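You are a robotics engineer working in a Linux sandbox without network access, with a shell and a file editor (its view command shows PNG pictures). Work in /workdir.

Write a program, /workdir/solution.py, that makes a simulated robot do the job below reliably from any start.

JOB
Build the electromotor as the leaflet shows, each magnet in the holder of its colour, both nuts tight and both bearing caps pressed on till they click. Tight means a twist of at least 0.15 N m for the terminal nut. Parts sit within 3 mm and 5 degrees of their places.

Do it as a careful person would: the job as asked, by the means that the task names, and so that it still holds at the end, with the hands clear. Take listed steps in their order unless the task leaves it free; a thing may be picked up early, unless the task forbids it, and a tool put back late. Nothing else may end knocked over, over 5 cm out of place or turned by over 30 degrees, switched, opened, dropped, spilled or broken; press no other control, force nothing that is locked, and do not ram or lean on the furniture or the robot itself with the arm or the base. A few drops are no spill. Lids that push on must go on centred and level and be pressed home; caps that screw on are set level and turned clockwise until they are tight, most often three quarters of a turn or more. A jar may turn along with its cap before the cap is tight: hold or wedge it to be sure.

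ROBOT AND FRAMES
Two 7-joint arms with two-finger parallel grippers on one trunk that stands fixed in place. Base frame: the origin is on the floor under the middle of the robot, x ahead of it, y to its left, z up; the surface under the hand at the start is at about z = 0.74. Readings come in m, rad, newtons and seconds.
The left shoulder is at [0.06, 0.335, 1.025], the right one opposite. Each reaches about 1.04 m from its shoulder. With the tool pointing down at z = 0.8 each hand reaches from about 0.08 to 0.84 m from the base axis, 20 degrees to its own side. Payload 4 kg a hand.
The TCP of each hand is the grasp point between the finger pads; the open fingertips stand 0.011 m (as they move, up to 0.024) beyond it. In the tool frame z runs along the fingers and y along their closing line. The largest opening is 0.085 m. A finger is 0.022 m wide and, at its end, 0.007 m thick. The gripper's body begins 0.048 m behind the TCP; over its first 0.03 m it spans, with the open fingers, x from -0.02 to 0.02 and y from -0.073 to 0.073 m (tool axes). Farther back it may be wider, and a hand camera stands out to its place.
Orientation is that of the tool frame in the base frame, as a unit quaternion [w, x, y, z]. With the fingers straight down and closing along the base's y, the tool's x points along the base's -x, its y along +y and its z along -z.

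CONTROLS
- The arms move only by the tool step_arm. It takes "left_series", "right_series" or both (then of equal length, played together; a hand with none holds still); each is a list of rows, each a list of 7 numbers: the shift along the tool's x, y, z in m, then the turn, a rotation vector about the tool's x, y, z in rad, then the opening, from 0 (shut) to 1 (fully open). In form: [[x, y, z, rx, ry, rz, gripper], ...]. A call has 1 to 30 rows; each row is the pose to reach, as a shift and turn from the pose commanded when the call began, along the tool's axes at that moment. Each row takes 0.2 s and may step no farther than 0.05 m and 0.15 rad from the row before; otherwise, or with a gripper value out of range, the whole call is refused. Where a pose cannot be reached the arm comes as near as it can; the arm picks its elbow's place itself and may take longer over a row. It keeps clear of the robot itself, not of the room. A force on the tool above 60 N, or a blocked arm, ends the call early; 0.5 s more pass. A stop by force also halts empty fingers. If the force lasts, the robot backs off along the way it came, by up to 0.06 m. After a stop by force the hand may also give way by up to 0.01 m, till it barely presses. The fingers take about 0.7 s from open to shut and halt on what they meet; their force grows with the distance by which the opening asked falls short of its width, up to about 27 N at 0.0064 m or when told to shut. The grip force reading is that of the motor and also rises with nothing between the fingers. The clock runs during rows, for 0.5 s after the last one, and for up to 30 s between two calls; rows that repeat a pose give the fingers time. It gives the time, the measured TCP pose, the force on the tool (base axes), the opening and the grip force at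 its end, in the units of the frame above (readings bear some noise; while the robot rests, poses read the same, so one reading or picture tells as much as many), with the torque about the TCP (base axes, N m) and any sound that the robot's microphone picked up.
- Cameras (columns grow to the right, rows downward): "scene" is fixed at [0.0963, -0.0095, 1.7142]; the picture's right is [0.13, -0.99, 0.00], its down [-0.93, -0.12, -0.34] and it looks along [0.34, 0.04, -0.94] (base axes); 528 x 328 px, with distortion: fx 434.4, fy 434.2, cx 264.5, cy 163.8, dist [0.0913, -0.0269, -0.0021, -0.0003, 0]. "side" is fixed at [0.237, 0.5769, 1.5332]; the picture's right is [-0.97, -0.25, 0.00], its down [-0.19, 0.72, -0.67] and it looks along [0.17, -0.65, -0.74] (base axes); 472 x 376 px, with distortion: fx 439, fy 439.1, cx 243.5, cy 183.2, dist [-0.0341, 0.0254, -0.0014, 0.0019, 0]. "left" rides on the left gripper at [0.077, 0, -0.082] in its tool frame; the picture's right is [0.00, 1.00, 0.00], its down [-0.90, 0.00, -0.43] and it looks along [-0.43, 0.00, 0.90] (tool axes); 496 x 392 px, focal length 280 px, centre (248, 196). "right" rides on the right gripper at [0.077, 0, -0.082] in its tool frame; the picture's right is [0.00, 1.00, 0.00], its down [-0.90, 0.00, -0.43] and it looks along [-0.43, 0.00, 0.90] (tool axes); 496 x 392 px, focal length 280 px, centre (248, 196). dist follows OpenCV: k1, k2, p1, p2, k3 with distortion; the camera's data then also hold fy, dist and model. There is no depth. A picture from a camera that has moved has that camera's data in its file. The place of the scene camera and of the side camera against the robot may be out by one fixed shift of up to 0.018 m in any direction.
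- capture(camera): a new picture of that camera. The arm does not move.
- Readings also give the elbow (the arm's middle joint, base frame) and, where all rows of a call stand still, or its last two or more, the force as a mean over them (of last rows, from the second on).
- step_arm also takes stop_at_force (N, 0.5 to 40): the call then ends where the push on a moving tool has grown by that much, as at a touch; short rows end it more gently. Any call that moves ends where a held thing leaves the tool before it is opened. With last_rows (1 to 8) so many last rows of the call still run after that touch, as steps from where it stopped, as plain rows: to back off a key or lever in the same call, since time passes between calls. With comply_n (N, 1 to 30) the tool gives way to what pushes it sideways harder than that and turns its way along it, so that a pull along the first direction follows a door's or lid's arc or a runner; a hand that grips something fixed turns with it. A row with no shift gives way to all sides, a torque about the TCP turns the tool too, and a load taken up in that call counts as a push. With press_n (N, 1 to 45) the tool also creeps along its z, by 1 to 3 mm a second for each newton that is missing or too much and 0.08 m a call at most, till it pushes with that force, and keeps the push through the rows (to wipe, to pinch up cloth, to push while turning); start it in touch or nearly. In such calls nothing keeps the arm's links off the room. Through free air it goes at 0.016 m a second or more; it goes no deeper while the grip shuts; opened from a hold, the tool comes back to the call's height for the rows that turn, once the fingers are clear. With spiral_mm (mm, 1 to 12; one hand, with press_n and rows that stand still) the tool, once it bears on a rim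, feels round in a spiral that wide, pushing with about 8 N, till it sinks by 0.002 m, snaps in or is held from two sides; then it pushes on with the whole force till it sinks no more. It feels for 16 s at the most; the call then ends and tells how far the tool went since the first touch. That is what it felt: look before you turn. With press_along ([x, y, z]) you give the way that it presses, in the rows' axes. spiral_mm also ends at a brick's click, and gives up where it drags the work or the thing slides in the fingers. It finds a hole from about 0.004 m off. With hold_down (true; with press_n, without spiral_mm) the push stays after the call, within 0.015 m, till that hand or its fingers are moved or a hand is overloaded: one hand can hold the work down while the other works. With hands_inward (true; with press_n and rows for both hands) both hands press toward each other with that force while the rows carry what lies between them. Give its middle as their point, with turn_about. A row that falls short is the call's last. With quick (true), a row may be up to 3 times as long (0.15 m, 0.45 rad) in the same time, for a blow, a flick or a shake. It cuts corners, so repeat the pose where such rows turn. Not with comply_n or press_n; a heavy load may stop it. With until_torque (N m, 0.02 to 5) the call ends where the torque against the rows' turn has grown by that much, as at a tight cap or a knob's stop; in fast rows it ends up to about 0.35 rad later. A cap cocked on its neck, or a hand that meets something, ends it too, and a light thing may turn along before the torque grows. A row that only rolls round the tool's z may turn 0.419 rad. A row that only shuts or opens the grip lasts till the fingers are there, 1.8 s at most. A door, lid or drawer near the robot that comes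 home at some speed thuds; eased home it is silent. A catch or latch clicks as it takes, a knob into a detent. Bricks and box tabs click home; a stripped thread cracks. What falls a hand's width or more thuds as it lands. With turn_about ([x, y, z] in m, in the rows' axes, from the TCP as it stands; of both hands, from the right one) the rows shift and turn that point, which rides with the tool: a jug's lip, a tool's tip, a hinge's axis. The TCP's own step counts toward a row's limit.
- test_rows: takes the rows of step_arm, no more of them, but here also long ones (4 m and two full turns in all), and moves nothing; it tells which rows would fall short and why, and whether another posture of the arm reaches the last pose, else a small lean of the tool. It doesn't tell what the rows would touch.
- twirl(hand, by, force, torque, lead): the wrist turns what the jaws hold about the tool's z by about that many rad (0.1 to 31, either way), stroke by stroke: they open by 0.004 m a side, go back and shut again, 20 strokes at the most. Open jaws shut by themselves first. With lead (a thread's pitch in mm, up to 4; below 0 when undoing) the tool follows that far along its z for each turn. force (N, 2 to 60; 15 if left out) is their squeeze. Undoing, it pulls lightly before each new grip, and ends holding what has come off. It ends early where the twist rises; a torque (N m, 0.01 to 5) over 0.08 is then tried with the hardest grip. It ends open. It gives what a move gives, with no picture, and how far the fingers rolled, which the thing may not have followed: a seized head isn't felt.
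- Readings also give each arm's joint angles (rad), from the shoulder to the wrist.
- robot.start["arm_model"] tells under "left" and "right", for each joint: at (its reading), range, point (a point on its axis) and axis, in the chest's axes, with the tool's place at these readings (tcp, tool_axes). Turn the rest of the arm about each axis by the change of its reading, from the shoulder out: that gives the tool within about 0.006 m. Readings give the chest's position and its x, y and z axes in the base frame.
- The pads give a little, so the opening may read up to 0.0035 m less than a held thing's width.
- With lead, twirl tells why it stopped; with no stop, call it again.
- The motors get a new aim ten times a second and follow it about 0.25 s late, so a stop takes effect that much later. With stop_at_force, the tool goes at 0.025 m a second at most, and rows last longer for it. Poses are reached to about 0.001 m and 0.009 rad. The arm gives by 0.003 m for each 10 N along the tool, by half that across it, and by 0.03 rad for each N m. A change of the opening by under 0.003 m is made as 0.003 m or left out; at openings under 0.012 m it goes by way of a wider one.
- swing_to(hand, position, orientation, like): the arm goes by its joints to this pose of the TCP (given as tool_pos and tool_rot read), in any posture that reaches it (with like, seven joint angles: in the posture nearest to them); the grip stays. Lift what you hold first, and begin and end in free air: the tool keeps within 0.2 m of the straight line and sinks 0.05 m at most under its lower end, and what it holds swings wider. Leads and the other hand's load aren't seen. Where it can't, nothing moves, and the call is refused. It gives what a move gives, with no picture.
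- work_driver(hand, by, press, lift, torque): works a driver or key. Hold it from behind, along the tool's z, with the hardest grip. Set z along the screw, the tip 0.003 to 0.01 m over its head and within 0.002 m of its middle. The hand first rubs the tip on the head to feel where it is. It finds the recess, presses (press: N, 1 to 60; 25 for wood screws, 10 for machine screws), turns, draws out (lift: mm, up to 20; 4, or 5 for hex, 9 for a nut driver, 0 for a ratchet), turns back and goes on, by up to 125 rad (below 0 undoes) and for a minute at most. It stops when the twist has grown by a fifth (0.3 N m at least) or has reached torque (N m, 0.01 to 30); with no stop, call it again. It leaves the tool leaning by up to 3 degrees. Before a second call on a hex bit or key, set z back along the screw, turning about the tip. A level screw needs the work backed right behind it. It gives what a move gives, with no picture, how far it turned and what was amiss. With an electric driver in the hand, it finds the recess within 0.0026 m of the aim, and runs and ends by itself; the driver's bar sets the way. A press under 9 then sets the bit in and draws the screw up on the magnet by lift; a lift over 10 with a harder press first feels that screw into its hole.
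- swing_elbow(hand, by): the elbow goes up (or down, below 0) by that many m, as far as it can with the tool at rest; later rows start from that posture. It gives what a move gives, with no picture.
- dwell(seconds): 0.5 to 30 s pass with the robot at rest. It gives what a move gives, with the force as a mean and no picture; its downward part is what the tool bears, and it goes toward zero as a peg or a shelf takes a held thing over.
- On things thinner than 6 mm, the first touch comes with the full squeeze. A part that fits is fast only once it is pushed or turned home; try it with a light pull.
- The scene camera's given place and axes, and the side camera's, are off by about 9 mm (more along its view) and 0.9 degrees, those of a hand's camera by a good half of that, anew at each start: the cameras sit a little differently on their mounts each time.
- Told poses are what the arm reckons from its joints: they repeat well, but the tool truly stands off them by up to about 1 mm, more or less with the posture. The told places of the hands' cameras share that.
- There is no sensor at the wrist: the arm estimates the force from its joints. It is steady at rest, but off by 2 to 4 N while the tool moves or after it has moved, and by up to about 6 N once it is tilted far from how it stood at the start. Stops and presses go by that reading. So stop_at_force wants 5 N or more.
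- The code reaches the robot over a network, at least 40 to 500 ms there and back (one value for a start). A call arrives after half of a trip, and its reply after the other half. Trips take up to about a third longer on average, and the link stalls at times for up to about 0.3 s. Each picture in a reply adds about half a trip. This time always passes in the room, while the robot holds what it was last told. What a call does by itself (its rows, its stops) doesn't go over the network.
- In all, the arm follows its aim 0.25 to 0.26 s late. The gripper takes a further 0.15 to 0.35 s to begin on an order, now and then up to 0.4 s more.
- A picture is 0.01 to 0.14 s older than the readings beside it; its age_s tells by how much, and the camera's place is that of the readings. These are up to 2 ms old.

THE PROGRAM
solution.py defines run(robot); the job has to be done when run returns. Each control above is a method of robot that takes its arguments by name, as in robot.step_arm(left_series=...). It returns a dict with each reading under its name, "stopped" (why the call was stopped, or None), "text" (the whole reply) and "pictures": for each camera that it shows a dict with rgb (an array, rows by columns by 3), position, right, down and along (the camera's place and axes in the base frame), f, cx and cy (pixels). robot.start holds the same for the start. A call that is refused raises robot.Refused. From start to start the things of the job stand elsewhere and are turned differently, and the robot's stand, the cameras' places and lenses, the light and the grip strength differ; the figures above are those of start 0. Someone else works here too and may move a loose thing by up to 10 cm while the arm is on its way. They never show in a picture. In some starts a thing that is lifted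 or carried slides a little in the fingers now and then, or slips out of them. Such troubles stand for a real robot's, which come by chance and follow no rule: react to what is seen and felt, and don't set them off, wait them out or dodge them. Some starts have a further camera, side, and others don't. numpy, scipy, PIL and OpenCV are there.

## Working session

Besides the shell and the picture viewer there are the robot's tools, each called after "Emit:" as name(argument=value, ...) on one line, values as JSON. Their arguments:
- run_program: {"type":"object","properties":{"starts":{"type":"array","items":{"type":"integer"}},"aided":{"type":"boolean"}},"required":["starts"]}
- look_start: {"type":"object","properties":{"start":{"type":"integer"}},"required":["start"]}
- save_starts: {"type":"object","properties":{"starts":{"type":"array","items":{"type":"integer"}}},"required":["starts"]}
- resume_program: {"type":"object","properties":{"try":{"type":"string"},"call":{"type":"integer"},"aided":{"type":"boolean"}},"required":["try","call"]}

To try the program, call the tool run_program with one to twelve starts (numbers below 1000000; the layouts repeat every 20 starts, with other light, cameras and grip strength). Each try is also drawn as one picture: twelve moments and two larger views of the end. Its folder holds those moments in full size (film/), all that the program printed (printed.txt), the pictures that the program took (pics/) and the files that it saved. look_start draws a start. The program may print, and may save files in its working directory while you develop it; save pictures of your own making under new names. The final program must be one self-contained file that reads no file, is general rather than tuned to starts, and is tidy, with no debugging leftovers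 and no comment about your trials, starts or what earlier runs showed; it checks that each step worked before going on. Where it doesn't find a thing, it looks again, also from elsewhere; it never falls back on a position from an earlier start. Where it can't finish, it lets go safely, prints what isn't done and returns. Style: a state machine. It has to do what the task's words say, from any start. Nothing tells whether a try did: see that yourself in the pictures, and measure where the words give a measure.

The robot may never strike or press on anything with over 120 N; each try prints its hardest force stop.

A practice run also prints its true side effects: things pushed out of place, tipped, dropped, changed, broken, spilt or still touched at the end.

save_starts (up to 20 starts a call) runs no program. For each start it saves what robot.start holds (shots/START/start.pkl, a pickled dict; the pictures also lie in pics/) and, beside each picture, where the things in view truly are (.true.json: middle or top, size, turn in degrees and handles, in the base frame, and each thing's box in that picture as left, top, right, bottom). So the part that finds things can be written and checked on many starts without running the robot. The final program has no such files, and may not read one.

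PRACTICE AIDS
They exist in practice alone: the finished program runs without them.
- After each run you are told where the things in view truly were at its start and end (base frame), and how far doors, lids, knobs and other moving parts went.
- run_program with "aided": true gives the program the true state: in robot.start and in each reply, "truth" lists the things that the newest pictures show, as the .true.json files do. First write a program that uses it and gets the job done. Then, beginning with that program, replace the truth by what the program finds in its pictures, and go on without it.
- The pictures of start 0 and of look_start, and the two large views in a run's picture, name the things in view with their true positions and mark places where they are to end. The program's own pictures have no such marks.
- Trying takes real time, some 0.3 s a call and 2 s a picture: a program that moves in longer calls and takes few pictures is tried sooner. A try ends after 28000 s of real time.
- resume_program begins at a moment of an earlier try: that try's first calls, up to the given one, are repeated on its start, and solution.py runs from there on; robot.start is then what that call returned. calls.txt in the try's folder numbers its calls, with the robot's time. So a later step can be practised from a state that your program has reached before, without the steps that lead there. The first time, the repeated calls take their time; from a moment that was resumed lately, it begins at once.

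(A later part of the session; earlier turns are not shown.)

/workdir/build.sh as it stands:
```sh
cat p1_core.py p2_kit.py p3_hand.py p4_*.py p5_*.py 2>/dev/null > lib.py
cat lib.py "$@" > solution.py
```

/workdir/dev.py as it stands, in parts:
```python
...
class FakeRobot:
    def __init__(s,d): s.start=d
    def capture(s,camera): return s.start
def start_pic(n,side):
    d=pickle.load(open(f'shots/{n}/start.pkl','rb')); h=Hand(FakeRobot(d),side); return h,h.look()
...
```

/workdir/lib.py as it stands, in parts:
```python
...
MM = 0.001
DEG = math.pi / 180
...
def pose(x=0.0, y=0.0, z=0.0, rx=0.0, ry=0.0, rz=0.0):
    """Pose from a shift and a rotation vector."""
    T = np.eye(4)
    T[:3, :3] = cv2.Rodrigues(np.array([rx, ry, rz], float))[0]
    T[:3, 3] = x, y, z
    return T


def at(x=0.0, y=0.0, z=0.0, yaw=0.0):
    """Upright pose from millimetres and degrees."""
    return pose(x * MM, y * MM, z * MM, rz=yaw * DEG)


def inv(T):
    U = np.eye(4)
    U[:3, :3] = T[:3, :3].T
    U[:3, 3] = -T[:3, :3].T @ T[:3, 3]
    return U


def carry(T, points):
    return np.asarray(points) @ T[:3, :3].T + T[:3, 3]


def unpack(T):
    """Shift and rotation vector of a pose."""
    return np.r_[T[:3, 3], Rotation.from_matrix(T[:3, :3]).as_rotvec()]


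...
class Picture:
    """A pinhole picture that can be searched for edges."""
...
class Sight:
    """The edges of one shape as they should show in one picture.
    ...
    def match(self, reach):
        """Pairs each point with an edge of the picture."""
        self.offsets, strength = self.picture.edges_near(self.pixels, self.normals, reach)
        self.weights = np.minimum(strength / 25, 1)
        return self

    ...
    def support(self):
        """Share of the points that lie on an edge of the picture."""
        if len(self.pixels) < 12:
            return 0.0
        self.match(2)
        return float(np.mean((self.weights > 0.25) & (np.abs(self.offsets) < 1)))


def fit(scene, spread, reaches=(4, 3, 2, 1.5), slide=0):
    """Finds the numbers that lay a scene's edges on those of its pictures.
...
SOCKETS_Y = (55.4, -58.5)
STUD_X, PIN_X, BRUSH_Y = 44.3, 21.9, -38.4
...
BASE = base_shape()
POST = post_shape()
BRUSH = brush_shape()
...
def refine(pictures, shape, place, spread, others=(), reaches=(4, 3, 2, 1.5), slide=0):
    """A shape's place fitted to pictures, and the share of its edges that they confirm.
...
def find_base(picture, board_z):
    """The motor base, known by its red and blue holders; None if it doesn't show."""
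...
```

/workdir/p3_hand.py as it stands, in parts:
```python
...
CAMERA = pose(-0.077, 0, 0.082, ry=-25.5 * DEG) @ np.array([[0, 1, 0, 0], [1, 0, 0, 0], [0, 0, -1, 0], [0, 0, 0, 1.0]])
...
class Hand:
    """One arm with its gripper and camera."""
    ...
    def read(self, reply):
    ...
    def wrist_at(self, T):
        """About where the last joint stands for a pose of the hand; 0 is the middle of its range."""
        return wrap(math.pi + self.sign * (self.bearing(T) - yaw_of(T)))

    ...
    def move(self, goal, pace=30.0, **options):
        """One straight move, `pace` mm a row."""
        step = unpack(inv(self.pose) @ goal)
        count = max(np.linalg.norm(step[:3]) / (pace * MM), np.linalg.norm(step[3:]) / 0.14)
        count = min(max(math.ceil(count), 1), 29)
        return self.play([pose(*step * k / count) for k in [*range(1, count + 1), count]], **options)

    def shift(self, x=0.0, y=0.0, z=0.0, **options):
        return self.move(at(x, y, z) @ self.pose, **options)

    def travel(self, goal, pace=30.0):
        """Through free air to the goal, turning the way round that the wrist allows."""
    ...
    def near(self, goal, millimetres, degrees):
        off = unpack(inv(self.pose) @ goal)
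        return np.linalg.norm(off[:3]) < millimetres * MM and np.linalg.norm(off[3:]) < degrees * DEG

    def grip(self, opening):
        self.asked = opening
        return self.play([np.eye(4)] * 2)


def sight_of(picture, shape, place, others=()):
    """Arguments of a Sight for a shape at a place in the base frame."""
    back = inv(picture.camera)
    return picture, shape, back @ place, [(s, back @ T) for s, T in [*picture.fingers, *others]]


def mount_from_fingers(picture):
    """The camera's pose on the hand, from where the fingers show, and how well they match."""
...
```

View /workdir/v/a.png

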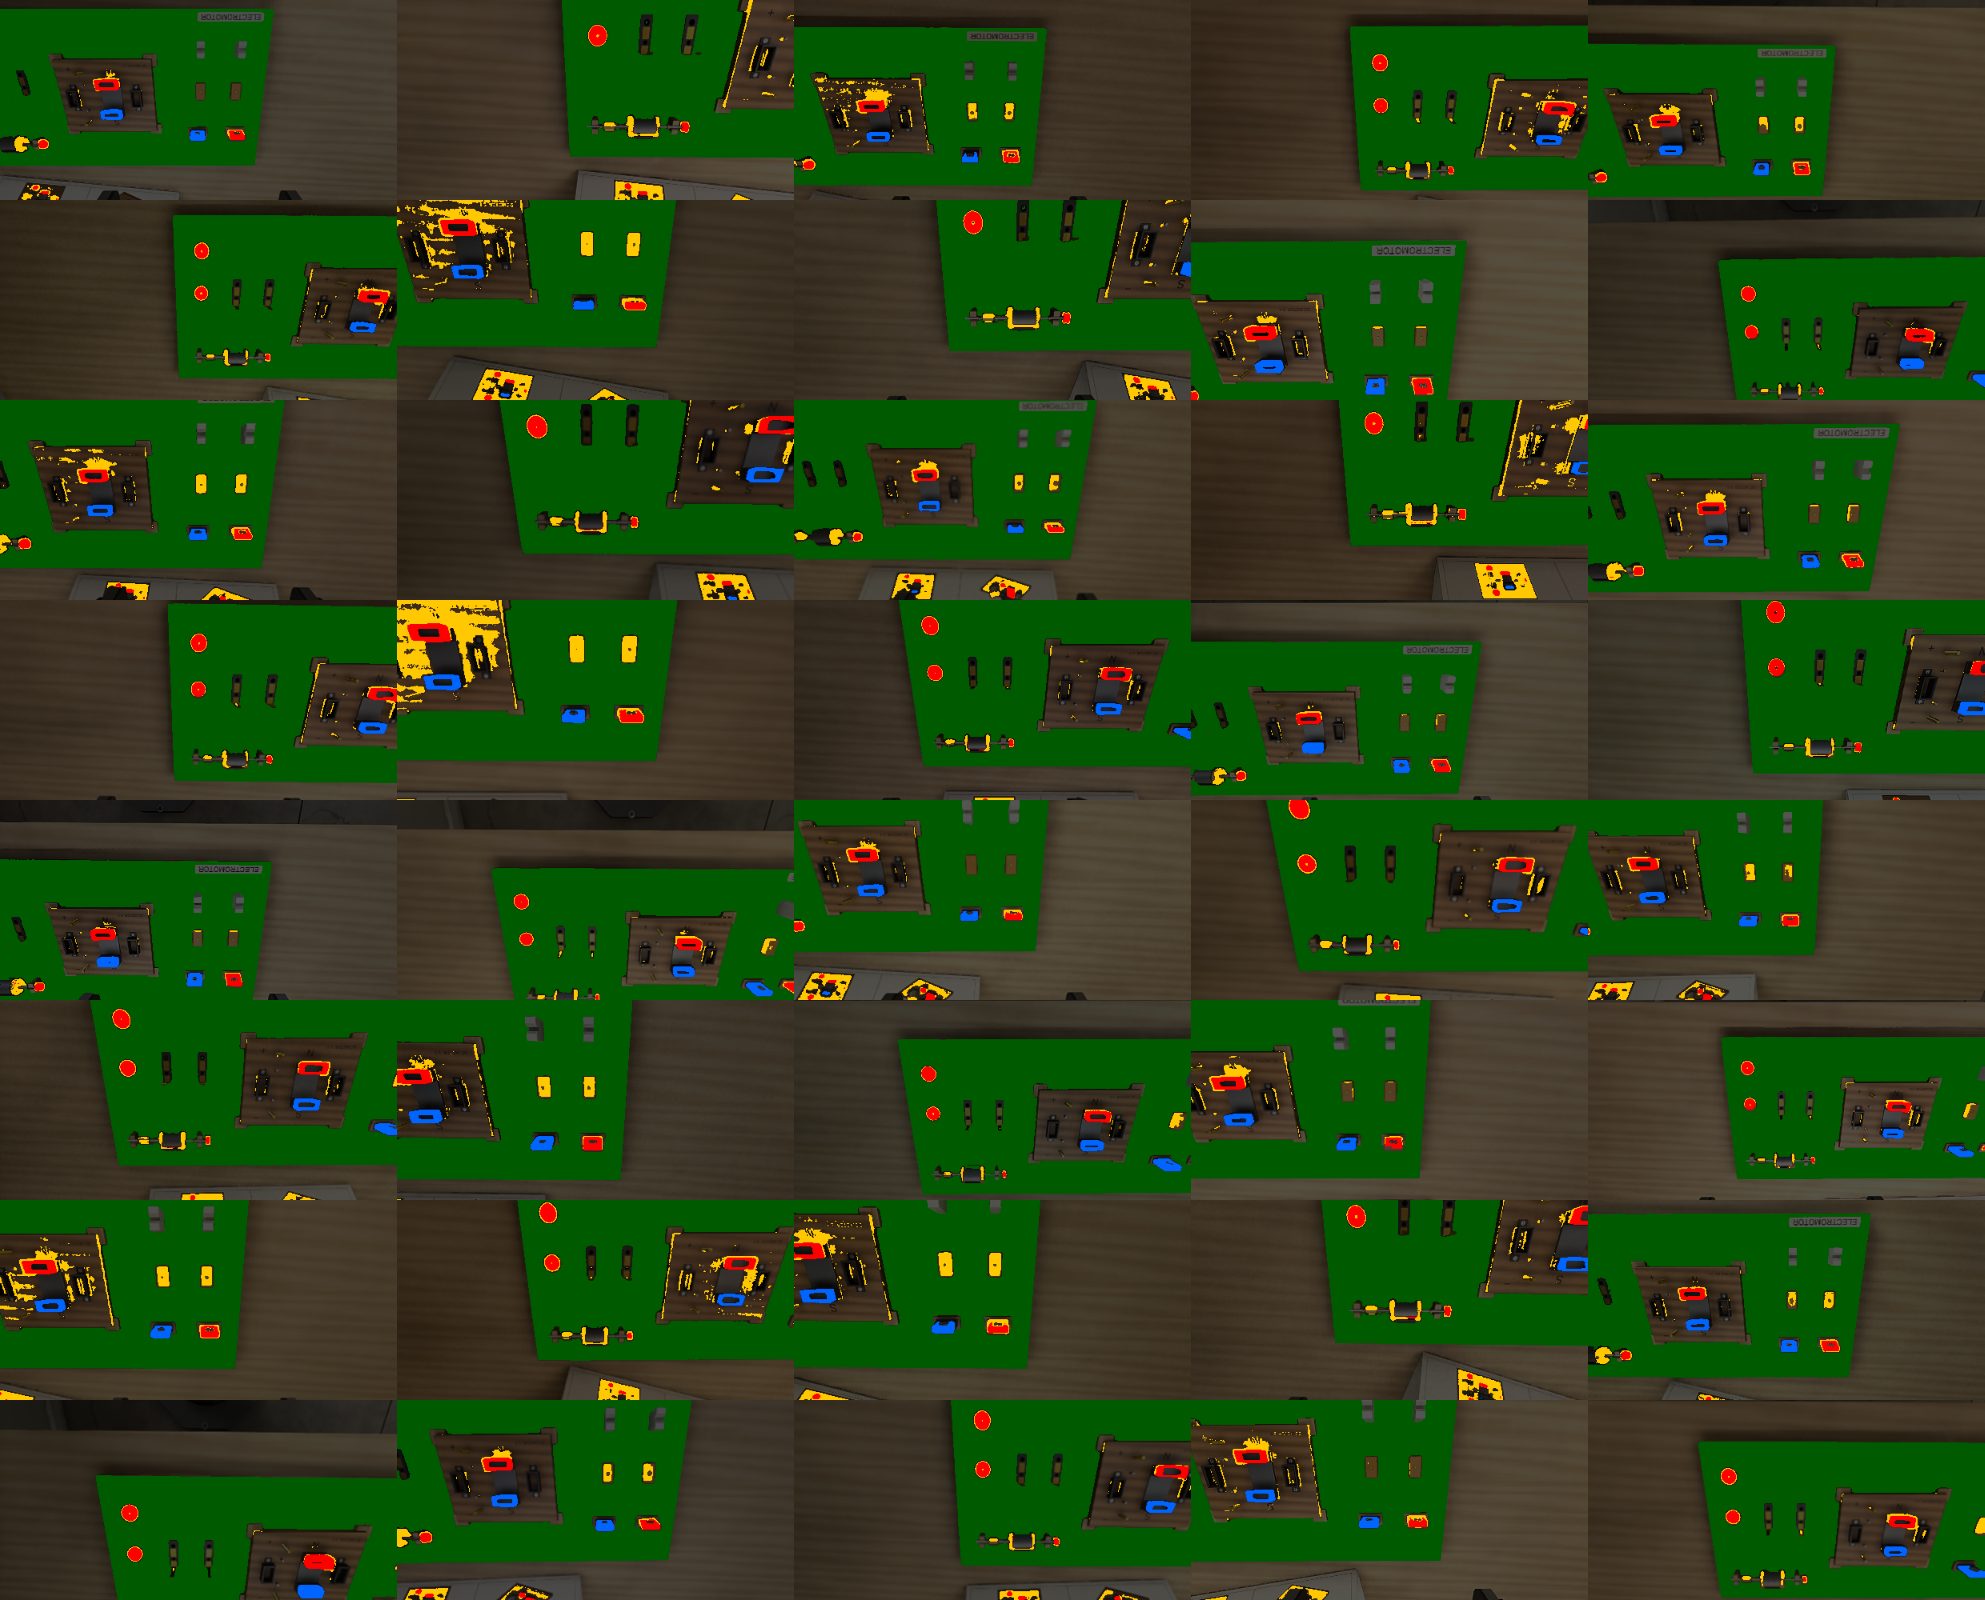

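```bash
cd /workdir; cat > devlog.py <<'E'


# ======== dev only
import pickle, sys, time, traceback
np.set_printoptions(precision=2, suppress=True, linewidth=200)
U = np.array([1e3, 1e3, 1e3, 57.3, 57.3, 57.3])
SHOTS = []
class Spy:
    def __init__(s, robot):
        s._r = robot; s.start = robot.start; s.Refused = robot.Refused; s.n = 0; s.truth = {}; s.last = robot.start
    def __getattr__(s, name):
        f = getattr(s._r, name)
        def call(**kw):
            r = f(**kw); s.n += 1; s.last = r
            extra = [l for l in r['text'].split('\n') if not l.startswith(('t:', 'left_', 'right_', 'chest', 'left joints', 'right joints'))]
            if name != 'capture' and (extra or r['stopped']):
                print(f'   [{s.n} {name} t={r["t"]}]', ' | '.join(extra)[:400])
            return r
        return call
_look = Hand.look
def look(self):
    p = _look(self); r = self.reply
    SHOTS.append(dict(n=self.robot.n, side=self.side, data=r['pictures'][self.side], reply={k: v for k, v in r.items() if k != 'pictures'}, mount=self.mount))
    return p
Hand.look = look
def dump():
    pickle.dump(SHOTS, open('shots.pkl', 'wb'))
E
cat > e3.py <<'E'
def calibrate(hand, base):
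    pics=[]
    for yaw,h,dx,dy in ((90,190,0,0),(90,105,0,0),(180,105,0,0),(180,190,0,0)):
        yaw*=hand.sign
        g=base@at(0,0,h,yaw)@at(77-(h+82-25)*0.36)
        hand.travel(g); p=hand.look(); pics.append(p)
        print('view',unpack(inv(g)@hand.pose)*U,'wrist',hand.wrist/DEG,hand.wrist_at(g)/DEG, 'camoff',(p.told@inv(CAMERA)-p.hand)[:3,3]*1e3)
    m0,s=mount_from_fingers(pics[0])
    for p in pics: p.camera=p.hand@m0
    base=find_base(pics[1],base[2,3])
    def scene(v):
        m=m0@pose(*v[:6]); out=[]
        for p in pics:
            p.camera=p.hand@m; out.append(sight_of(p,BASE,base@pose(*v[6:12])))
        return out+[(pics[0],f,inv(m)@pose(0,0,0,*v[12:])) for f,_ in pics[0].fingers]
    v=fit(scene,[.003]*3+[.01]*3+[.003]*3+[.003,.003,.02]+[.003]*3,(5,4,3,2,1.5))
    hand.mount=m0@pose(*v[:6]); base=base@pose(*v[6:12])
    print('mount',unpack(inv(CAMERA)@hand.mount)*U,v[12:]*57.3,'base',unpack(base)*U,[round(Sight(*t).support(),2) for t in scene(v)])
    for p in pics: print('  ',unpack(refine([p],BASE,base,(2,2,2,0,0,1))[0])*U)
    return base
def settle(hand,g):
    for k in range(3):
        if hand.near(g,0.2,0.15): break
        hand.move(g); print('    settle',unpack(inv(g)@hand.pose)*U)
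def pick(hand,shape,place,hold,width,top):
    g=place@hold; up=top+15+24-hold[2,3]/MM
    hand.asked=min(width+20,85)
    hand.travel(at(0,0,(0.765+0.13-g[2,3])/MM)@g); hand.travel(at(0,0,up)@g)
    p1=hand.look(); place,s=refine([p1],shape,place,(3,3,0,0,0,5),slide=5); print(' hover',unpack(place)*U,s)
    g=place@hold; hand.move(g,stop_at_force=8); print(' down',unpack(inv(g)@hand.pose)*U,hand.force); settle(hand,g)
    p2=hand.look(); place,s=refine([p1,p2],shape,place,(1,1,1,0,0,2)); print(' both',unpack(place)*U,s)
    hand.grip(0); p3=hand.look(); place,s=refine([p3],shape,place,(1,1,0,0,0,2)); print(' shut',unpack(place)*U,s,hand.opening,hand.force,hand.reply[hand.side+'_grip_force'])
    held=inv(hand.pose)@place; print(' held',unpack(held)*U)
    hand.shift(z=20,stop_at_force=15); print(' lift',hand.force,hand.opening)
    hand.shift(z=65); p=hand.look(); pl,s=refine([p],shape,p.hand@held,(2,.5,2,1,3,1)); print(' lifted',unpack(inv(held)@inv(p.hand)@pl)*U,s)
    return held
def align(hand,shape,held,base,seat,gap,others=()):
    g=base@seat@inv(held)
    hand.travel(at(0,0,(hand.pose[2,3]-g[2,3])/MM)@g); hand.travel(at(0,0,gap)@g)
    for k in range(3):
        p=hand.look(); pl,s=refine([p],shape,p.hand@held,(2,.5,0,1,1,1)); print(' inhand',unpack(inv(held)@inv(p.hand)@pl)*U,s)
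        held=inv(p.hand)@pl
        base,s=refine([p],BASE,base,(2,2,2,0,0,1),[(shape,pl),*others]); err=unpack(inv(base@seat)@pl)*U; print(' base',unpack(base)*U,s,'err',err)
        g=at(0,0,gap)@base@seat@inv(held)
        if hand.near(g,0.25,0.3): break
        hand.move(g)
    return held,base
def report(tag,hand,held,base,seat):
    print(' '+tag,unpack(inv(base@seat)@hand.pose@held)*U,'F',hand.force,'M',hand.reply[hand.side+'_moment'],'open',hand.opening,'call',hand.robot.n)
def insert(hand,shape,held,base,seat,gap,width,force=8):
    hand.shift(z=-gap-3,stop_at_force=force,pace=3); report('in',hand,held,base,seat)
def release(hand,shape,base,seat,width):
    hand.grip(width+7); hand.shift(z=45); p=hand.look(); b,s0=refine([p],BASE,base,(2,2,2,0,0,1),[(shape,base@seat)])
    pl,s=refine([p],shape,b@seat,(1,1,1,2,2,2),[(BASE,b)]); print(' placed',unpack(inv(b@seat)@pl)*U,s,s0,'call',hand.robot.n); hand.shift(z=45)
def park(hand,base):
    hand.asked=85; hand.travel(base@at(-20,hand.sign*260,220,180))
def main(robot):
    L,R=Hand(robot,'left'),Hand(robot,'right'); B=at(420,35,765)
    park(R,B); BL=calibrate(L,B)
    for xy,y in (((-80,170),SOCKETS_Y[1]),((-80,235),SOCKETS_Y[0])):
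        seat=at(0,y,16)
        held=pick(L,POST,BL@at(*xy),at(0,0,46,180),12,48)
        held,BL=align(L,POST,held,BL,seat,19); insert(L,POST,held,BL,seat,19,12); release(L,POST,BL,seat,12)
    park(L,B); BR=calibrate(R,B)
    posts=[(POST,BR@at(0,y,16)) for y in SOCKETS_Y]
    for xy,seat in (((-26,-150),at(-30.55,BRUSH_Y,16)),((-26,-205),at(30.55,BRUSH_Y,16,180))):
        held=pick(R,BRUSH,BR@at(*xy),at(-6,0,27,180),16,50)
        held,BR=align(R,BRUSH,held,BR,seat,26,posts); insert(R,BRUSH,held,BR,seat,26,16); release(R,BRUSH,BR,seat,16)
    print('L',repr(unpack(L.mount).round(5).tolist()),'R',repr(unpack(R.mount).round(5).tolist()))
def run(robot):
    try: main(Spy(robot))
    except Exception: traceback.print_exc(file=sys.stdout)
    dump()
E
sh build.sh devlog.py e3.py
```

```text
(no output)
```

Emit:
run_program(starts=[0], aided=true)

```text
start 0: the program ran to its end; ended at 11 s after 4 calls; force stops 0; side effects: none; picture: runs/004_start0/film.png
truly, at the start (base frame, m): bearing post middle [0.34, 0.27, 0.789], turned -90.0 degrees; bearing post middle [0.34, 0.205, 0.789], turned -90.0 degrees; wound armature middle [0.51, -0.173, 0.787], turned 0.0 degrees; red magnet block middle [0.49, 0.275, 0.785], turned -90.0 degrees; blue magnet block middle [0.49, 0.2, 0.785], turned -90.0 degrees; brush holder middle [0.394, -0.115, 0.79], turned -90.0 degrees; brush holder middle [0.394, -0.17, 0.79], turned -90.0 degrees; bearing cap middle [0.41, 0.27, 0.772], turned -90.0 degrees; bearing cap middle [0.41, 0.205, 0.772], turned -90.0 degrees; terminal nut middle [0.33, -0.23, 0.772], turned -90.0 degrees; terminal nut middle [0.395, -0.23, 0.772], turned -90.0 degrees; electromotor leaflet middle [0.727, -0.065, 0.873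], turned -97.0 degrees; motor base middle [0.42, 0.035, 0.786], turned -90.0 degrees; electromotor board middle [0.425, 0.025, 0.765], turned -90.0 degrees
truly, at the end (base frame, m): bearing post middle [0.34, 0.27, 0.789], turned -90.0 degrees; bearing post middle [0.34, 0.205, 0.789], turned -90.0 degrees; wound armature middle [0.51, -0.173, 0.787], turned 0.0 degrees; red magnet block middle [0.49, 0.275, 0.785], turned -90.0 degrees; blue magnet block middle [0.49, 0.2, 0.785], turned -90.0 degrees; brush holder middle [0.394, -0.115, 0.79], turned -90.0 degrees; brush holder middle [0.394, -0.17, 0.79], turned -90.0 degrees; bearing cap middle [0.41, 0.27, 0.772], turned -90.0 degrees; bearing cap middle [0.41, 0.205, 0.772], turned -90.0 degrees; terminal nut middle [0.33, -0.23, 0.772], turned -90.0 degrees; terminal nut middle [0.395, -0.23, 0.772], turned -90.0 degrees; motor base middle [0.42, 0.035, 0.786], turned -90.0 degrees; electromotor board middle [0.425, 0.025, 0.765], turned -90.0 degrees; electromotor leaflet middle [0.727, -0.065, 0.873], turned -97.0 degrees
Traceback (most recent call last):
  File "solution.py", line 618, in run
    try: main(Spy(robot))
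         ~~~~^^^^^^^^^^^^
  File "solution.py", line 606, in main
    park(R,B); BL=calibrate(L,B)
                  ~~~~~~~~~^^^^^
  File "solution.py", line 553, in calibrate
    hand.travel(g); p=hand.look(); pics.append(p)
                      ~~~~~~~~~^^
  File "solution.py", line 542, in look
    p = _look(self); r = self.reply
  File "solution.py", line 384, in look
    picture = Picture(self.read(self.robot.capture(camera=self.side))["pictures"][self.side])
                      ~~~~~~~~~^^^^^^^^^^^^^^^^^^^^^^^^^^^^^^^^^^^^^^
  File "solution.py", line 371, in read
    w, x, y, z = reply[self.side + "_tool_rot"]
                 ~~~~~^^^^^^^^^^^^^^^^^^^^^^^^^
KeyError: 'left_tool_rot'
```

```bash
cd /workdir; python3 - <<'E'
s=open('p3_hand.py').read()
s=s.replace('''        picture = Picture(self.read(self.robot.capture(camera=self.side))["pictures"][self.side])
''','''        self.read(self.robot.dwell(seconds=0.5))
        picture = Picture(self.robot.capture(camera=self.side)["pictures"][self.side])
''')
open('p3_hand.py','w').write(s)
s=open('devlog.py').read()
s=s.replace("p = _look(self); r = self.reply","before = self.pose; p = _look(self); r = self.reply; print('      drift', unpack(inv(before) @ self.pose) * U, 'camoff', (p.told @ inv(CAMERA) - p.hand)[:3, 3] * 1e3)").replace("data=r['pictures']","data=self.robot.last['pictures']")
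open('devlog.py','w').write(s)
s=open('dev.py').read()
s=s.replace("    def capture(s,camera): return s.start","    def capture(s,camera): return s.start\n    def dwell(s,seconds): return s.start")
s+='''
def shots(run):
    out=[]
    for e in pickle.load(open(run+'/shots.pkl','rb')):
        d=dict(e['reply'],pictures={e['side']:e['data']}); h=Hand(FakeRobot(d),e['side']); h.mount=e['mount']; p=h.look(); p.n=e['n']; p.reply=e['reply']; p.side=e['side']; out.append(p)
    return out
'''
open('dev.py','w').write(s)
E
sh build.sh devlog.py e3.py
```

```text
(no output)
```

Emit:
run_program(starts=[0], aided=true)

```text
start 0: the program ran to its end; ended at 242 s after 163 calls; force stops 0; side effects: none; picture: runs/005_start0/film.png
truly, at the start (base frame, m): bearing post middle [0.34, 0.27, 0.789], turned -90.0 degrees; bearing post middle [0.34, 0.205, 0.789], turned -90.0 degrees; wound armature middle [0.51, -0.173, 0.787], turned 0.0 degrees; red magnet block middle [0.49, 0.275, 0.785], turned -90.0 degrees; blue magnet block middle [0.49, 0.2, 0.785], turned -90.0 degrees; brush holder middle [0.394, -0.115, 0.79], turned -90.0 degrees; brush holder middle [0.394, -0.17, 0.79], turned -90.0 degrees; bearing cap middle [0.41, 0.27, 0.772], turned -90.0 degrees; bearing cap middle [0.41, 0.205, 0.772], turned -90.0 degrees; terminal nut middle [0.33, -0.23, 0.772], turned -90.0 degrees; terminal nut middle [0.395, -0.23, 0.772], turned -90.0 degrees; electromotor leaflet middle [0.727, -0.065, 0.873], turned -97.0 degrees; motor base middle [0.42, 0.035, 0.786], turned -90.0 degrees; electromotor board middle [0.425, 0.025, 0.765], turned -90.0 degrees
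truly, at the end (base frame, m): bearing post middle [0.42, 0.09, 0.805], turned -89.0 degrees; bearing post middle [0.42, -0.023, 0.805], turned -90.0 degrees; wound armature middle [0.51, -0.173, 0.787], turned 0.0 degrees; red magnet block middle [0.49, 0.275, 0.785], turned -90.0 degrees; blue magnet block middle [0.49, 0.2, 0.785], turned -90.0 degrees; brush holder middle [0.39, -0.003, 0.806], turned -89.0 degrees; brush holder middle [0.451, -0.003, 0.806], turned 90.0 degrees; bearing cap middle [0.41, 0.27, 0.772], turned -90.0 degrees; bearing cap middle [0.41, 0.205, 0.772], turned -90.0 degrees; terminal nut middle [0.33, -0.23, 0.772], turned -90.0 degrees; terminal nut middle [0.395, -0.23, 0.772], turned -90.0 degrees; motor base middle [0.42, 0.035, 0.786], turned -90.0 degrees; electromotor board middle [0.425, 0.025, 0.765], turned -90.0 degrees; electromotor leaflet middle [0.727, -0.065, 0.873], turned -97.0 degrees
 -0.32  1.46 -0.03  0.15  0.22] F [-1.4  0.7  3.9] M [0.0, -0.1, 0.11] open 15.9 call 124
      drift [ 0.11  0.1  -0.4  -0.02  0.   -0.07] camoff [0.17 0.57 0.02]
 placed [ 0.23 -0.46  0.52  0.01  0.41  0.52] 0.9333333333333333 0.8663522012578616 call 128
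      drift [ 0.1   0.1  -0.1  -0.04 -0.05 -0.09] camoff [ 0.15  0.45 -0.13]
 hover [ 393.73 -169.92  765.2    -0.01   -0.09    0.11] 0.9364161849710982
 down [-0.11  0.17 -0.19  0.22  0.03  0.11] [-1.6 -0.9 -1.1]
    settle [-0.01 -0.33  0.11 -0.35  0.03  0.11]
    settle [-0.11  0.27  0.01  0.22  0.14  0.11]
    settle [-0.01 -0.03  0.11 -0.35 -0.43  0.11]
      drift [ 0.1  -0.1   0.1   0.09 -0.04 -0.07] camoff [-0.15  0.56 -0.28]
 both [ 394.2  -169.99  766.05   -0.01   -0.09    0.13] 0.9225908032093866
      drift [ 0.    0.    0.    0.09 -0.05 -0.08] camoff [-0.16  0.56 -0.17]
 shut [ 394.3  -170.07  766.05   -0.01   -0.09    1.1 ] 0.811965811965812 15.9 [-2.5 -2.4  0.9] 27.5
 held [  -6.88    0.4   -26.2    -0.74    0.42 -179.06]
 lift [-1.   0.3 -1. ] 15.9
      drift [-0.1   1.   -0.09  0.09 -0.01 -0.07] camoff [ 0.29  0.26 -0.22]
 lifted [0.06 0.04 0.29 0.13 0.42 0.07] 0.8448275862068966
      drift [-0.1  -0.    0.1  -0.02 -0.05 -0.12] camoff [ 0.12  0.21 -0.01]
 inhand [-0.44  0.15 -0.   -0.06 -0.14 -0.07] 0.8717948717948718
 base [419.66  35.45 765.41  -0.01  -0.09   0.46] 0.8825688073394495 err [-1.15  0.05 25.67  0.02 -0.19 -0.16]
      drift [ 0.1   0.   -0.1   0.05  0.04 -0.13] camoff [ 0.1   0.59 -0.05]
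 inhand [ 0.03  0.01 -0.    0.04 -0.15 -0.01] 0.8888888888888888
 base [419.65  35.38 765.49  -0.01  -0.09   0.44] 0.8631386861313869 err [-0.26  0.15 25.64 -0.01  0.14 -0.16]
      drift [-0.1   0.   -0.1   0.06  0.03 -0.07] camoff [ 0.22  0.5  -0.14]
 inhand [ 0.02  0.02 -0.    0.03 -0.08 -0.03] 0.8888888888888888
 base [419.54  35.41 765.55  -0.01  -0.09   0.48] 0.8855098389982111 err [-0.03  0.17 25.98  0.02  0.06  0.29]
   [158 step_arm t=235.4] stopped in row 11 (right hand): the force on the tool changed by as much as was asked; the commanded pose now lies on the row's line, as far along as the tool got
 in [-0.2   0.1   0.47  0.08  0.09  0.36] F [-0.3 -1.5  0.5] M [0.29, 0.05, 0.04] open 15.9 call 158
      drift [-0.01  0.   -0.3   0.04  0.05 -0.08] camoff [ 0.39  0.37 -0.17]
 placed [ 0.22  0.51  0.58  0.03 -1.64 -0.5 ] 0.8758169934640523 0.851063829787234 call 162
L [-0.0773, -0.0007, 0.08875, 1.96949, 1.96892, 0.45801] R [-0.08459, 0.00037, 0.07316, 1.9595, 1.97273, 0.44921]
```

```bash
cd /workdir; head -105 runs/005_start0/printed.txt | cut -c1-220
```

```text
      drift [-0.2  -0.1  -0.   -0.06  0.09 -0.06] camoff [-1.23 -0.74 -0.72]
view [ 0.02  0.4  -0.1  -0.14  0.17 -0.06] wrist 43.71667976848181 49.09288861772422 camoff [-1.23 -0.74 -0.72]
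      drift [-0.2   0.1   0.1  -0.03 -0.05 -0.1 ] camoff [-1.38 -0.81 -0.72]
view [ 0.32  0.2   0.5   0.22 -0.13 -0.1 ] wrist 44.919891138256546 51.99434994064171 camoff [-1.38 -0.81 -0.72]
      drift [ 0.   -0.1  -0.2   0.04 -0.09 -0.05] camoff [-1.14 -0.92 -0.83]
view [-0.28  0.1   0.2  -0.19  0.25  0.07] wrist -33.804509912718565 -41.31355044475232 camoff [-1.14 -0.92 -0.83]
      drift [ 0.2   0.1  -0.3  -0.03 -0.09 -0.01] camoff [-1.06 -0.97 -0.34]
view [-0.08 -0.6  -0.8   0.08  0.03  0.11] wrist -32.60129854294384 -38.89051821243547 camoff [-1.06 -0.97 -0.34]
mount [-0.7   2.63 -6.23 -0.59  0.09  0.04] [-0.01  0.07  0.02] base [420.33  35.96 765.28  -0.04   0.02   0.1 ] [0.8, 0.61, 0.59, 0.79, 0.9, 0.78]
   [420.22  36.18 764.64  -0.04   0.02   0.12]
   [420.34  35.82 765.52  -0.04   0.02   0.08]
   [420.41  35.95 765.46  -0.04   0.02   0.13]
   [419.96  36.06 764.25  -0.04   0.02   0.14]
      drift [ 0.    0.2   0.2   0.    0.1  -0.02] camoff [-1.28 -0.54 -1.03]
 hover [340.07 205.36 765.19  -0.04   0.02  -0.04] 0.8783783783783784
 down [-0.01 -0.31 -0.49  0.07 -0.21  0.04] [-0.6 -1.2 -0.2]
    settle [ 0.09  0.69 -0.09 -0.39  0.37  0.04]
    settle [-0.21 -0.41 -0.19  0.07 -0.09  0.04]
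    settle [-0.31  0.39 -0.09  0.07 -0.09  0.04]
      drift [ 0.1  -0.1  -0.1   0.02 -0.02 -0.03] camoff [-1.19 -0.75 -0.62]
 both [340.63 205.52 766.33  -0.04   0.02   0.12] 0.8586049284578696
      drift [ 0.    0.    0.    0.01 -0.02 -0.03] camoff [-1.19 -0.74 -0.72]
 shut [340.65 205.35 766.34  -0.04   0.02  -1.24] 0.8235294117647058 11.9 [-0.8 -1.8 -0.6] 26.3
 held [ -0.45  -0.35 -44.66   0.17   0.13 178.8 ]
 lift [-0.4 -1.4 -0.3] 11.9
      drift [ 0.2  -0.1  -0.2  -0.01 -0.01 -0.03] camoff [-1.28 -0.62 -1.13]
 lifted [ 0.25  0.05  1.03 -0.12  0.93 -0.47] 0.8235294117647058
      drift [-0.09  0.3   0.3   0.09  0.05  0.  ] camoff [-0.93 -0.6  -0.76]
 inhand [-0.09 -0.06  0.   -0.06  0.27  0.13] 0.8166666666666667
 base [420.06  36.1  765.71  -0.04   0.02   0.12] 0.9511278195488722 err [ 0.4   0.68 18.49  0.21  0.32  0.29]
      drift [-0.1  -0.1  -0.2  -0.08 -0.02  0.1 ] camoff [-1.19 -0.74 -0.78]
 inhand [-0.    0.03 -0.   -0.09  0.06 -0.32] 0.8151260504201681
 base [420.27  36.13 765.74  -0.04   0.02   0.14] 0.9291044776119403 err [-0.12  0.26 19.45 -0.17 -0.01 -0.4 ]
      drift [-0.   -0.1   0.    0.04 -0.04 -0.08] camoff [-1.2  -0.72 -0.55]
 inhand [-0.01  0.04  0.    0.07  0.    0.05] 0.8151260504201681
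 base [420.12  36.01 765.59  -0.04   0.02   0.13] 0.930841121495327 err [ 0.01 -0.68 18.41 -0.1   0.01  0.16]
   [43 step_arm t=67.0] stopped in row 6 (left hand): the force on the tool changed by as much as was asked; the commanded pose now lies on the row's line, as far along as the tool got
 in [ 0.66  0.9  11.71  0.51  0.09  0.13] F [-0.5 -0.7 -2.1] M [0.18, 0.0, 0.0] open 11.9 call 43
      drift [-0.   -0.1  -0.4   0.05 -0.08 -0.01] camoff [-1.26 -0.85 -0.71]
 placed [ 0.29  0.19  0.97  0.07  0.5  -0.33] 0.8709677419354839 0.9410852713178295 call 47
      drift [-0.1   0.    0.   -0.04  0.04  0.01] camoff [-1.13 -0.68 -0.59]
 hover [339.97 270.22 765.44  -0.04   0.02   0.13] 0.8716216216216216
 down [ 0.29 -0.24  0.26 -0.39 -0.09 -0.13] [-1.  -0.4  0. ]
    settle [-0.01 -0.24  0.06  0.19  0.02 -0.13]
    settle [-0.01 -0.24  0.06  0.19  0.02 -0.13]
    settle [-0.01  0.66 -0.84 -0.39 -0.09  0.44]
      drift [ 0.    0.1   0.    0.07  0.03 -0.07] camoff [-1.02 -0.69 -0.48]
 both [340.4  270.2  766.11  -0.04   0.02   0.1 ] 0.840818759936407
      drift [0.   0.   0.   0.08 0.04 0.05] camoff [-1.01 -0.7  -0.6 ]
 shut [340.45 270.02 766.11  -0.04   0.02  -1.38] 0.7966101694915254 11.9 [-0.4  0.3  0.3] 26.9
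 held [ -0.51  -0.31 -44.59   0.09  -0.48 178.12]
 lift [ 0.5  0.4 -1.5] 11.9
      drift [-0.    0.   -0.1   0.07  0.01  0.06] camoff [-1.35 -0.81 -0.66]
 lifted [ 0.29 -0.04  1.15  0.17  0.96  0.56] 0.8067226890756303
      drift [ 0.    0.1   0.4   0.09 -0.    0.01] camoff [-1.21 -1.04 -0.86]
 inhand [-0.1  -0.03  0.    0.15  0.27  0.31] 0.8319327731092437
 base [419.87  35.9  765.92  -0.04   0.02   0.38] 0.8609022556390977 err [ 0.79  1.75 18.83  0.26  0.08 -0.13]
      drift [ 0.11  0.29  0.3   0.09 -0.01 -0.11] camoff [-1.41 -0.74 -0.65]
 inhand [-0.02  0.01  0.    0.01  0.04  0.09] 0.8319327731092437
 base [419.96  35.49 765.53  -0.04   0.02   0.42] 0.8726591760299626 err [-0.1   0.37 19.22  0.26  0.12 -0.08]
      drift [ 0.1  -0.1  -0.1   0.   -0.07 -0.07] camoff [-1.1  -0.61 -0.62]
 inhand [-0.01  0.01  0.    0.02  0.01  0.01] 0.8151260504201681
 base [419.85  35.53 765.76  -0.04   0.02   0.42] 0.8596153846153847 err [-0.07 -0.33 18.89 -0.2   0.07  0.44]
   [77 step_arm t=114.5] stopped in row 5 (left hand): the force on the tool changed by as much as was asked; the commanded pose now lies on the row's line, as far along as the tool got
 in [ 0.19 -0.12 12.59 -0.2   0.01  0.05] F [-0.6 -0.2  0. ] M [0.05, -0.11, 0.05] open 11.9 call 77
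      drift [-0.1  -0.1  -0.3  -0.03 -0.04 -0.11] camoff [-0.98 -0.78 -0.66]
 placed [ 0.69 -0.22  0.69  0.11  0.15  0.53] 0.6532258064516129 0.875 call 81
      drift [ 0.3   0.2   0.5   0.05  0.08 -0.11] camoff [ 0.09  0.33 -0.12]
view [ 0.02 -0.4  -0.2  -0.19  0.16  0.05] wrist 24.694480970138482 43.30769052691708 camoff [ 0.09  0.33 -0.12]
      drift [-0.3  -0.1   0.3   0.07  0.01 -0.1 ] camoff [ 0.01  0.22 -0.22]
view [0.42 0.5  0.5  0.23 0.01 0.06] wrist 21.772396214971284 45.69912653029232 camoff [ 0.01  0.22 -0.22]
      drift [-0.1   0.1  -0.1   0.02  0.02  0.05] camoff [ 0.31  0.68 -0.02]
view [ 0.52  0.   -0.2   0.13 -0.21  0.17] wrist -55.51961034817677 -47.308881200474445 camoff [ 0.31  0.68 -0.02]
      drift [ 0.2   0.1  -0.4  -0.    0.01 -0.01] camoff [0.25 0.32 0.04]
view [ 0.12 -0.2   0.1  -0.   -0.11 -0.24] wrist -52.196455136417995 -44.85172572368006 camoff [0.25 0.32 0.04]
mount [  0.37 -10.66   4.71  -0.59  -0.27  -0.45] [0.01 0.07 0.04] base [419.85  35.29 765.09  -0.01  -0.09   0.38] [0.77, 0.51, 0.5, 0.54, 0.98, 0.71]
   [419.86  34.87 764.57  -0.01  -0.09   0.34]
   [419.83  35.46 765.21  -0.01  -0.09   0.39]
   [419.9   35.26 765.19  -0.01  -0.09   0.41]
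   [419.72  35.3  764.58  -0.01  -0.09   0.32]
      drift [-0.1   0.    0.2   0.04  0.07 -0.05] camoff [ 0.07  0.28 -0.05]
 hover [ 393.79 -115.05  765.07   -0.01   -0.09    0.17] 0.9310344827586207
 down [-0.15  0.04 -0.26  0.1   0.03  0.06] [-3.1 -0.9  1.2]
    settle [-0.15  0.04 -0.16  0.1   0.03  0.06]
    settle [-0.15  0.04 -0.16  0.1   0.03  0.06]
    settle [0.75 0.13 1.04 0.1  0.03 0.06]
      drift [-0.1   0.   -0.   -0.04  0.03 -0.07] camoff [-0.19  0.18 -0.2 ]
 both [ 394.35 -114.96  766.15   -0.01   -0.09    0.2 ] 0.9161519986275519
      drift [ 0.    0.   -0.1   0.03 -0.06 -0.09] camoff [-0.02  0.43 -0.28]
 shut [ 394.36 -114.93  766.15   -0.01   -0.09   -0.3 ] 0.8487394957983193 15.9 [-2.2 -0.5  0.5] 26.7
 held [ -7.23  -0.15 -26.86   0.05  -0.69 179.58]
 lift [-1.7  0.2 -2.8] 15.9
      drift [ 0.    0.1  -0.4   0.02 -0.06 -0.08] camoff [ 0.08  0.33 -0.18]
 lifted [-0.37  0.02  0.27 -0.14  1.61 -0.2 ] 0.8604651162790697
      drift [-0.1  -0.1   0.3   0.06  0.04  0.01] camoff [-0.24  0.42 -0.05]
 inhand [-0.26 -0.03  0.   -0.11  0.83 -0.05] 0.8739495798319328
 base [420.36  35.72 765.33  -0.01  -0.09   0.45] 0.9136276391554703 err [-1.26 -0.96 26.26 -0.26  0.85 -0.36]
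      drift [-0.2   0.1  -0.    0.04 -0.02 -0.08] camoff [ 0.07  0.59 -0.15]
 inhand [-0.21  0.02  0.    0.03  0.55  0.  ] 0.8217054263565892
 base [420.3   35.68 765.36  -0.01  -0.09   0.43] 0.9206642066420664 err [ 0.06  0.52 26.05 -0.09  0.43  0.14]
      drift [ 0.11  0.1  -0.2  -0.02  0.03 -0.08] camoff [0.01 0.58 0.08]
 inhand [-0.06  0.03  0.    0.03  0.19 -0.02] 0.8449612403100775
 base [420.16  35.57 765.21  -0.01  -0.09   0.42] 0.9294990723562152 err [ 0.39 -0.13 25.87 -0.01  0.11  0.14]
   [124 step_arm t=184.0] stopped in row 10 (right hand): the force on the tool changed by as much as was asked; the commanded pose now lies on the row's line, as far along as the tool got
 in [ 0.43 -0.32  1.46 -0.03  0.15  0.22] F [-1.4  0.7  3.9] M [0.0, -0.1, 0.11] open 15.9 call 124
```

```bash
cd /workdir; cat > t2.py <<'E'
from dev import *
P=shots('runs/005_start0')
for side in ('left','right'):
    ps=[p for p in P if p.side==side]; m0=inv(ps[-1].hand)@ps[-1].camera; ps=ps[:4]+ps[8:11]
    for p in ps: p.camera=p.hand@m0
    B=at(420,35.5,765)
    ss=[];Bs=[]
    for p in ps:
        b,s=refine([p],BASE,B,(3,3,3,1,1,1)); Bs.append(b); ss.append(Sight(*sight_of(p,BASE,b)).match(1.5)); print(side,p.n,unpack(b)*U,round(s,2), (p.camera[2,3]-.765)*1e3)
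    for free in ([],[0],[1],[0,1],[4],[0,1,2,3],[0,1,2,3,4]):
        def res(x):
            k=np.zeros(5); k[free]=x[12:]; out=[]
            for p,s in zip(ps,ss):
                q=carry(inv(p.told@inv(CAMERA)@m0@pose(*x[:6]*1e-3))@B@pose(*x[6:12]*1e-3),s.points*(1+k[4]/100)); u=q[:,:2]/q[:,2:]
                uv=p.centre+k[2:4]+(p.f+k[0])*u*(1+k[1]/100*(u**2).sum(1,keepdims=True))
                out.append((((uv-s.pixels)*s.normals).sum(1)-s.offsets)*np.sqrt(s.weights))
            return np.r_[np.concatenate(out),x[:12]*0.1,x[2]*10]
        r=least_squares(res,np.zeros(12+len(free)),loss='cauchy',f_scale=.4); print(free,round(r.cost,1),r.x)
E
python3 t2.py
```

```text
left 5 [420.21  36.23 764.51   0.08   0.01   0.12] 0.91 278.88168235202005
left 8 [420.32  35.86 765.48   0.02   0.06   0.08] 0.85 194.07300801987793
left 11 [420.43  35.95 765.47  -0.06  -0.02   0.12] 0.96 194.29253057882468
left 14 [419.97  36.08 764.26   0.06  -0.01   0.12] 0.93 277.98941353180714
left 35 [420.17  36.08 765.74  -0.1   -0.15   0.11] 0.93 168.4178569097331
left 38 [420.35  36.08 765.82  -0.14  -0.08   0.13] 0.91 169.92974265401418
left 41 [420.2   35.98 765.62  -0.1   -0.1    0.12] 0.9 168.7033050239214
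[] 224.7 [ 0.14 -3.69  8.68  0.92 -1.54  3.83 -0.92 -0.15 -9.46 -2.11 -2.42 -1.88]
[0] 210.6 [ 0.24 -1.64  5.53 -0.94 -1.95  3.05 -0.94 -0.16 -3.88 -0.01 -0.48 -1.69 -3.16]
[1] 221.0 [ 0.31  0.46  0.    1.26 -2.2   3.87 -0.92 -0.23 -0.14 -3.69 -2.3  -1.46  0.63]
[0, 1] 209.6 [ 0.27 -1.43  4.93 -0.68 -2.16  3.28 -0.93 -0.18 -3.54 -0.99 -0.55 -1.6  -2.94  0.31]
[4] 191.6 [-0.22  0.85  0.    1.06  0.03  2.21 -0.82 -0.33  1.46 -1.98 -1.71 -0.1  -0.75]
[0, 1, 2, 3] 206.7 [ 0.33  1.08  0.    5.06 -4.83  2.9  -0.93 -0.22  2.22 -0.86 -1.63 -1.41 -3.08  0.44 -0.77 -1.67]
[0, 1, 2, 3, 4] 190.1 [-0.19  1.01  0.   -0.85 -0.66  2.   -0.83 -0.3   2.07 -1.   -0.97 -0.24 -1.03  0.   -0.17  0.38 -0.72]
right 86 [419.8   34.78 764.44  -0.18   0.06   0.33] 0.87 263.19664094931636
right 89 [419.79  35.51 765.28  -0.07  -0.01   0.38] 0.83 178.6796612456304
right 92 [419.92  35.25 765.19  -0.05  -0.13   0.41] 0.86 177.65339668188818
right 95 [419.77  35.29 764.6   -0.02  -0.19   0.31] 0.87 263.10099684408374
right 116 [420.31  35.68 765.34  -0.13  -0.01   0.47] 0.77 142.61436936258264
right 119 [420.31  35.65 765.37  -0.11  -0.11   0.45] 0.77 143.74462085582607
right 122 [420.19  35.53 765.22  -0.11  -0.15   0.43] 0.78 144.0796959722671
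[] 209.9 [ 0.91  0.41 -0.03  1.54 -3.41  3.03  0.2   0.19  0.39  0.63 -2.71  2.95]
[0] 197.4 [ 0.89  2.91 -4.31  1.27 -3.78  6.3   0.16  0.11  6.06 -0.6  -1.96 -0.16 -1.72]
[1] 208.0 [ 0.91  0.29 -0.02  1.46 -3.38  2.72  0.17  0.16  0.15 -0.41 -1.68  3.6   0.48]
[0, 1] 196.8 [ 0.89  2.73 -4.13  1.23 -3.75  6.02  0.15  0.1   5.68 -1.16 -1.52  0.33 -1.64  0.26]
[4] 197.9 [ 0.62  2.1  -2.89  1.26 -2.44  4.72  0.13  0.07  4.4  -1.17 -2.48  1.94 -0.49]
[0, 1, 2, 3] 196.7 [ 0.89  2.74 -4.11  1.71 -4.17  5.97  0.15  0.1   5.7  -1.04 -1.53  0.33 -1.69  0.3  -0.13 -0.14]
[0, 1, 2, 3, 4] 195.7 [ 0.74  2.28 -3.11  0.02 -3.44  5.51  0.13  0.08  4.72 -1.29 -1.61  0.98 -0.98  0.18 -0.12  0.36 -0.29]
```

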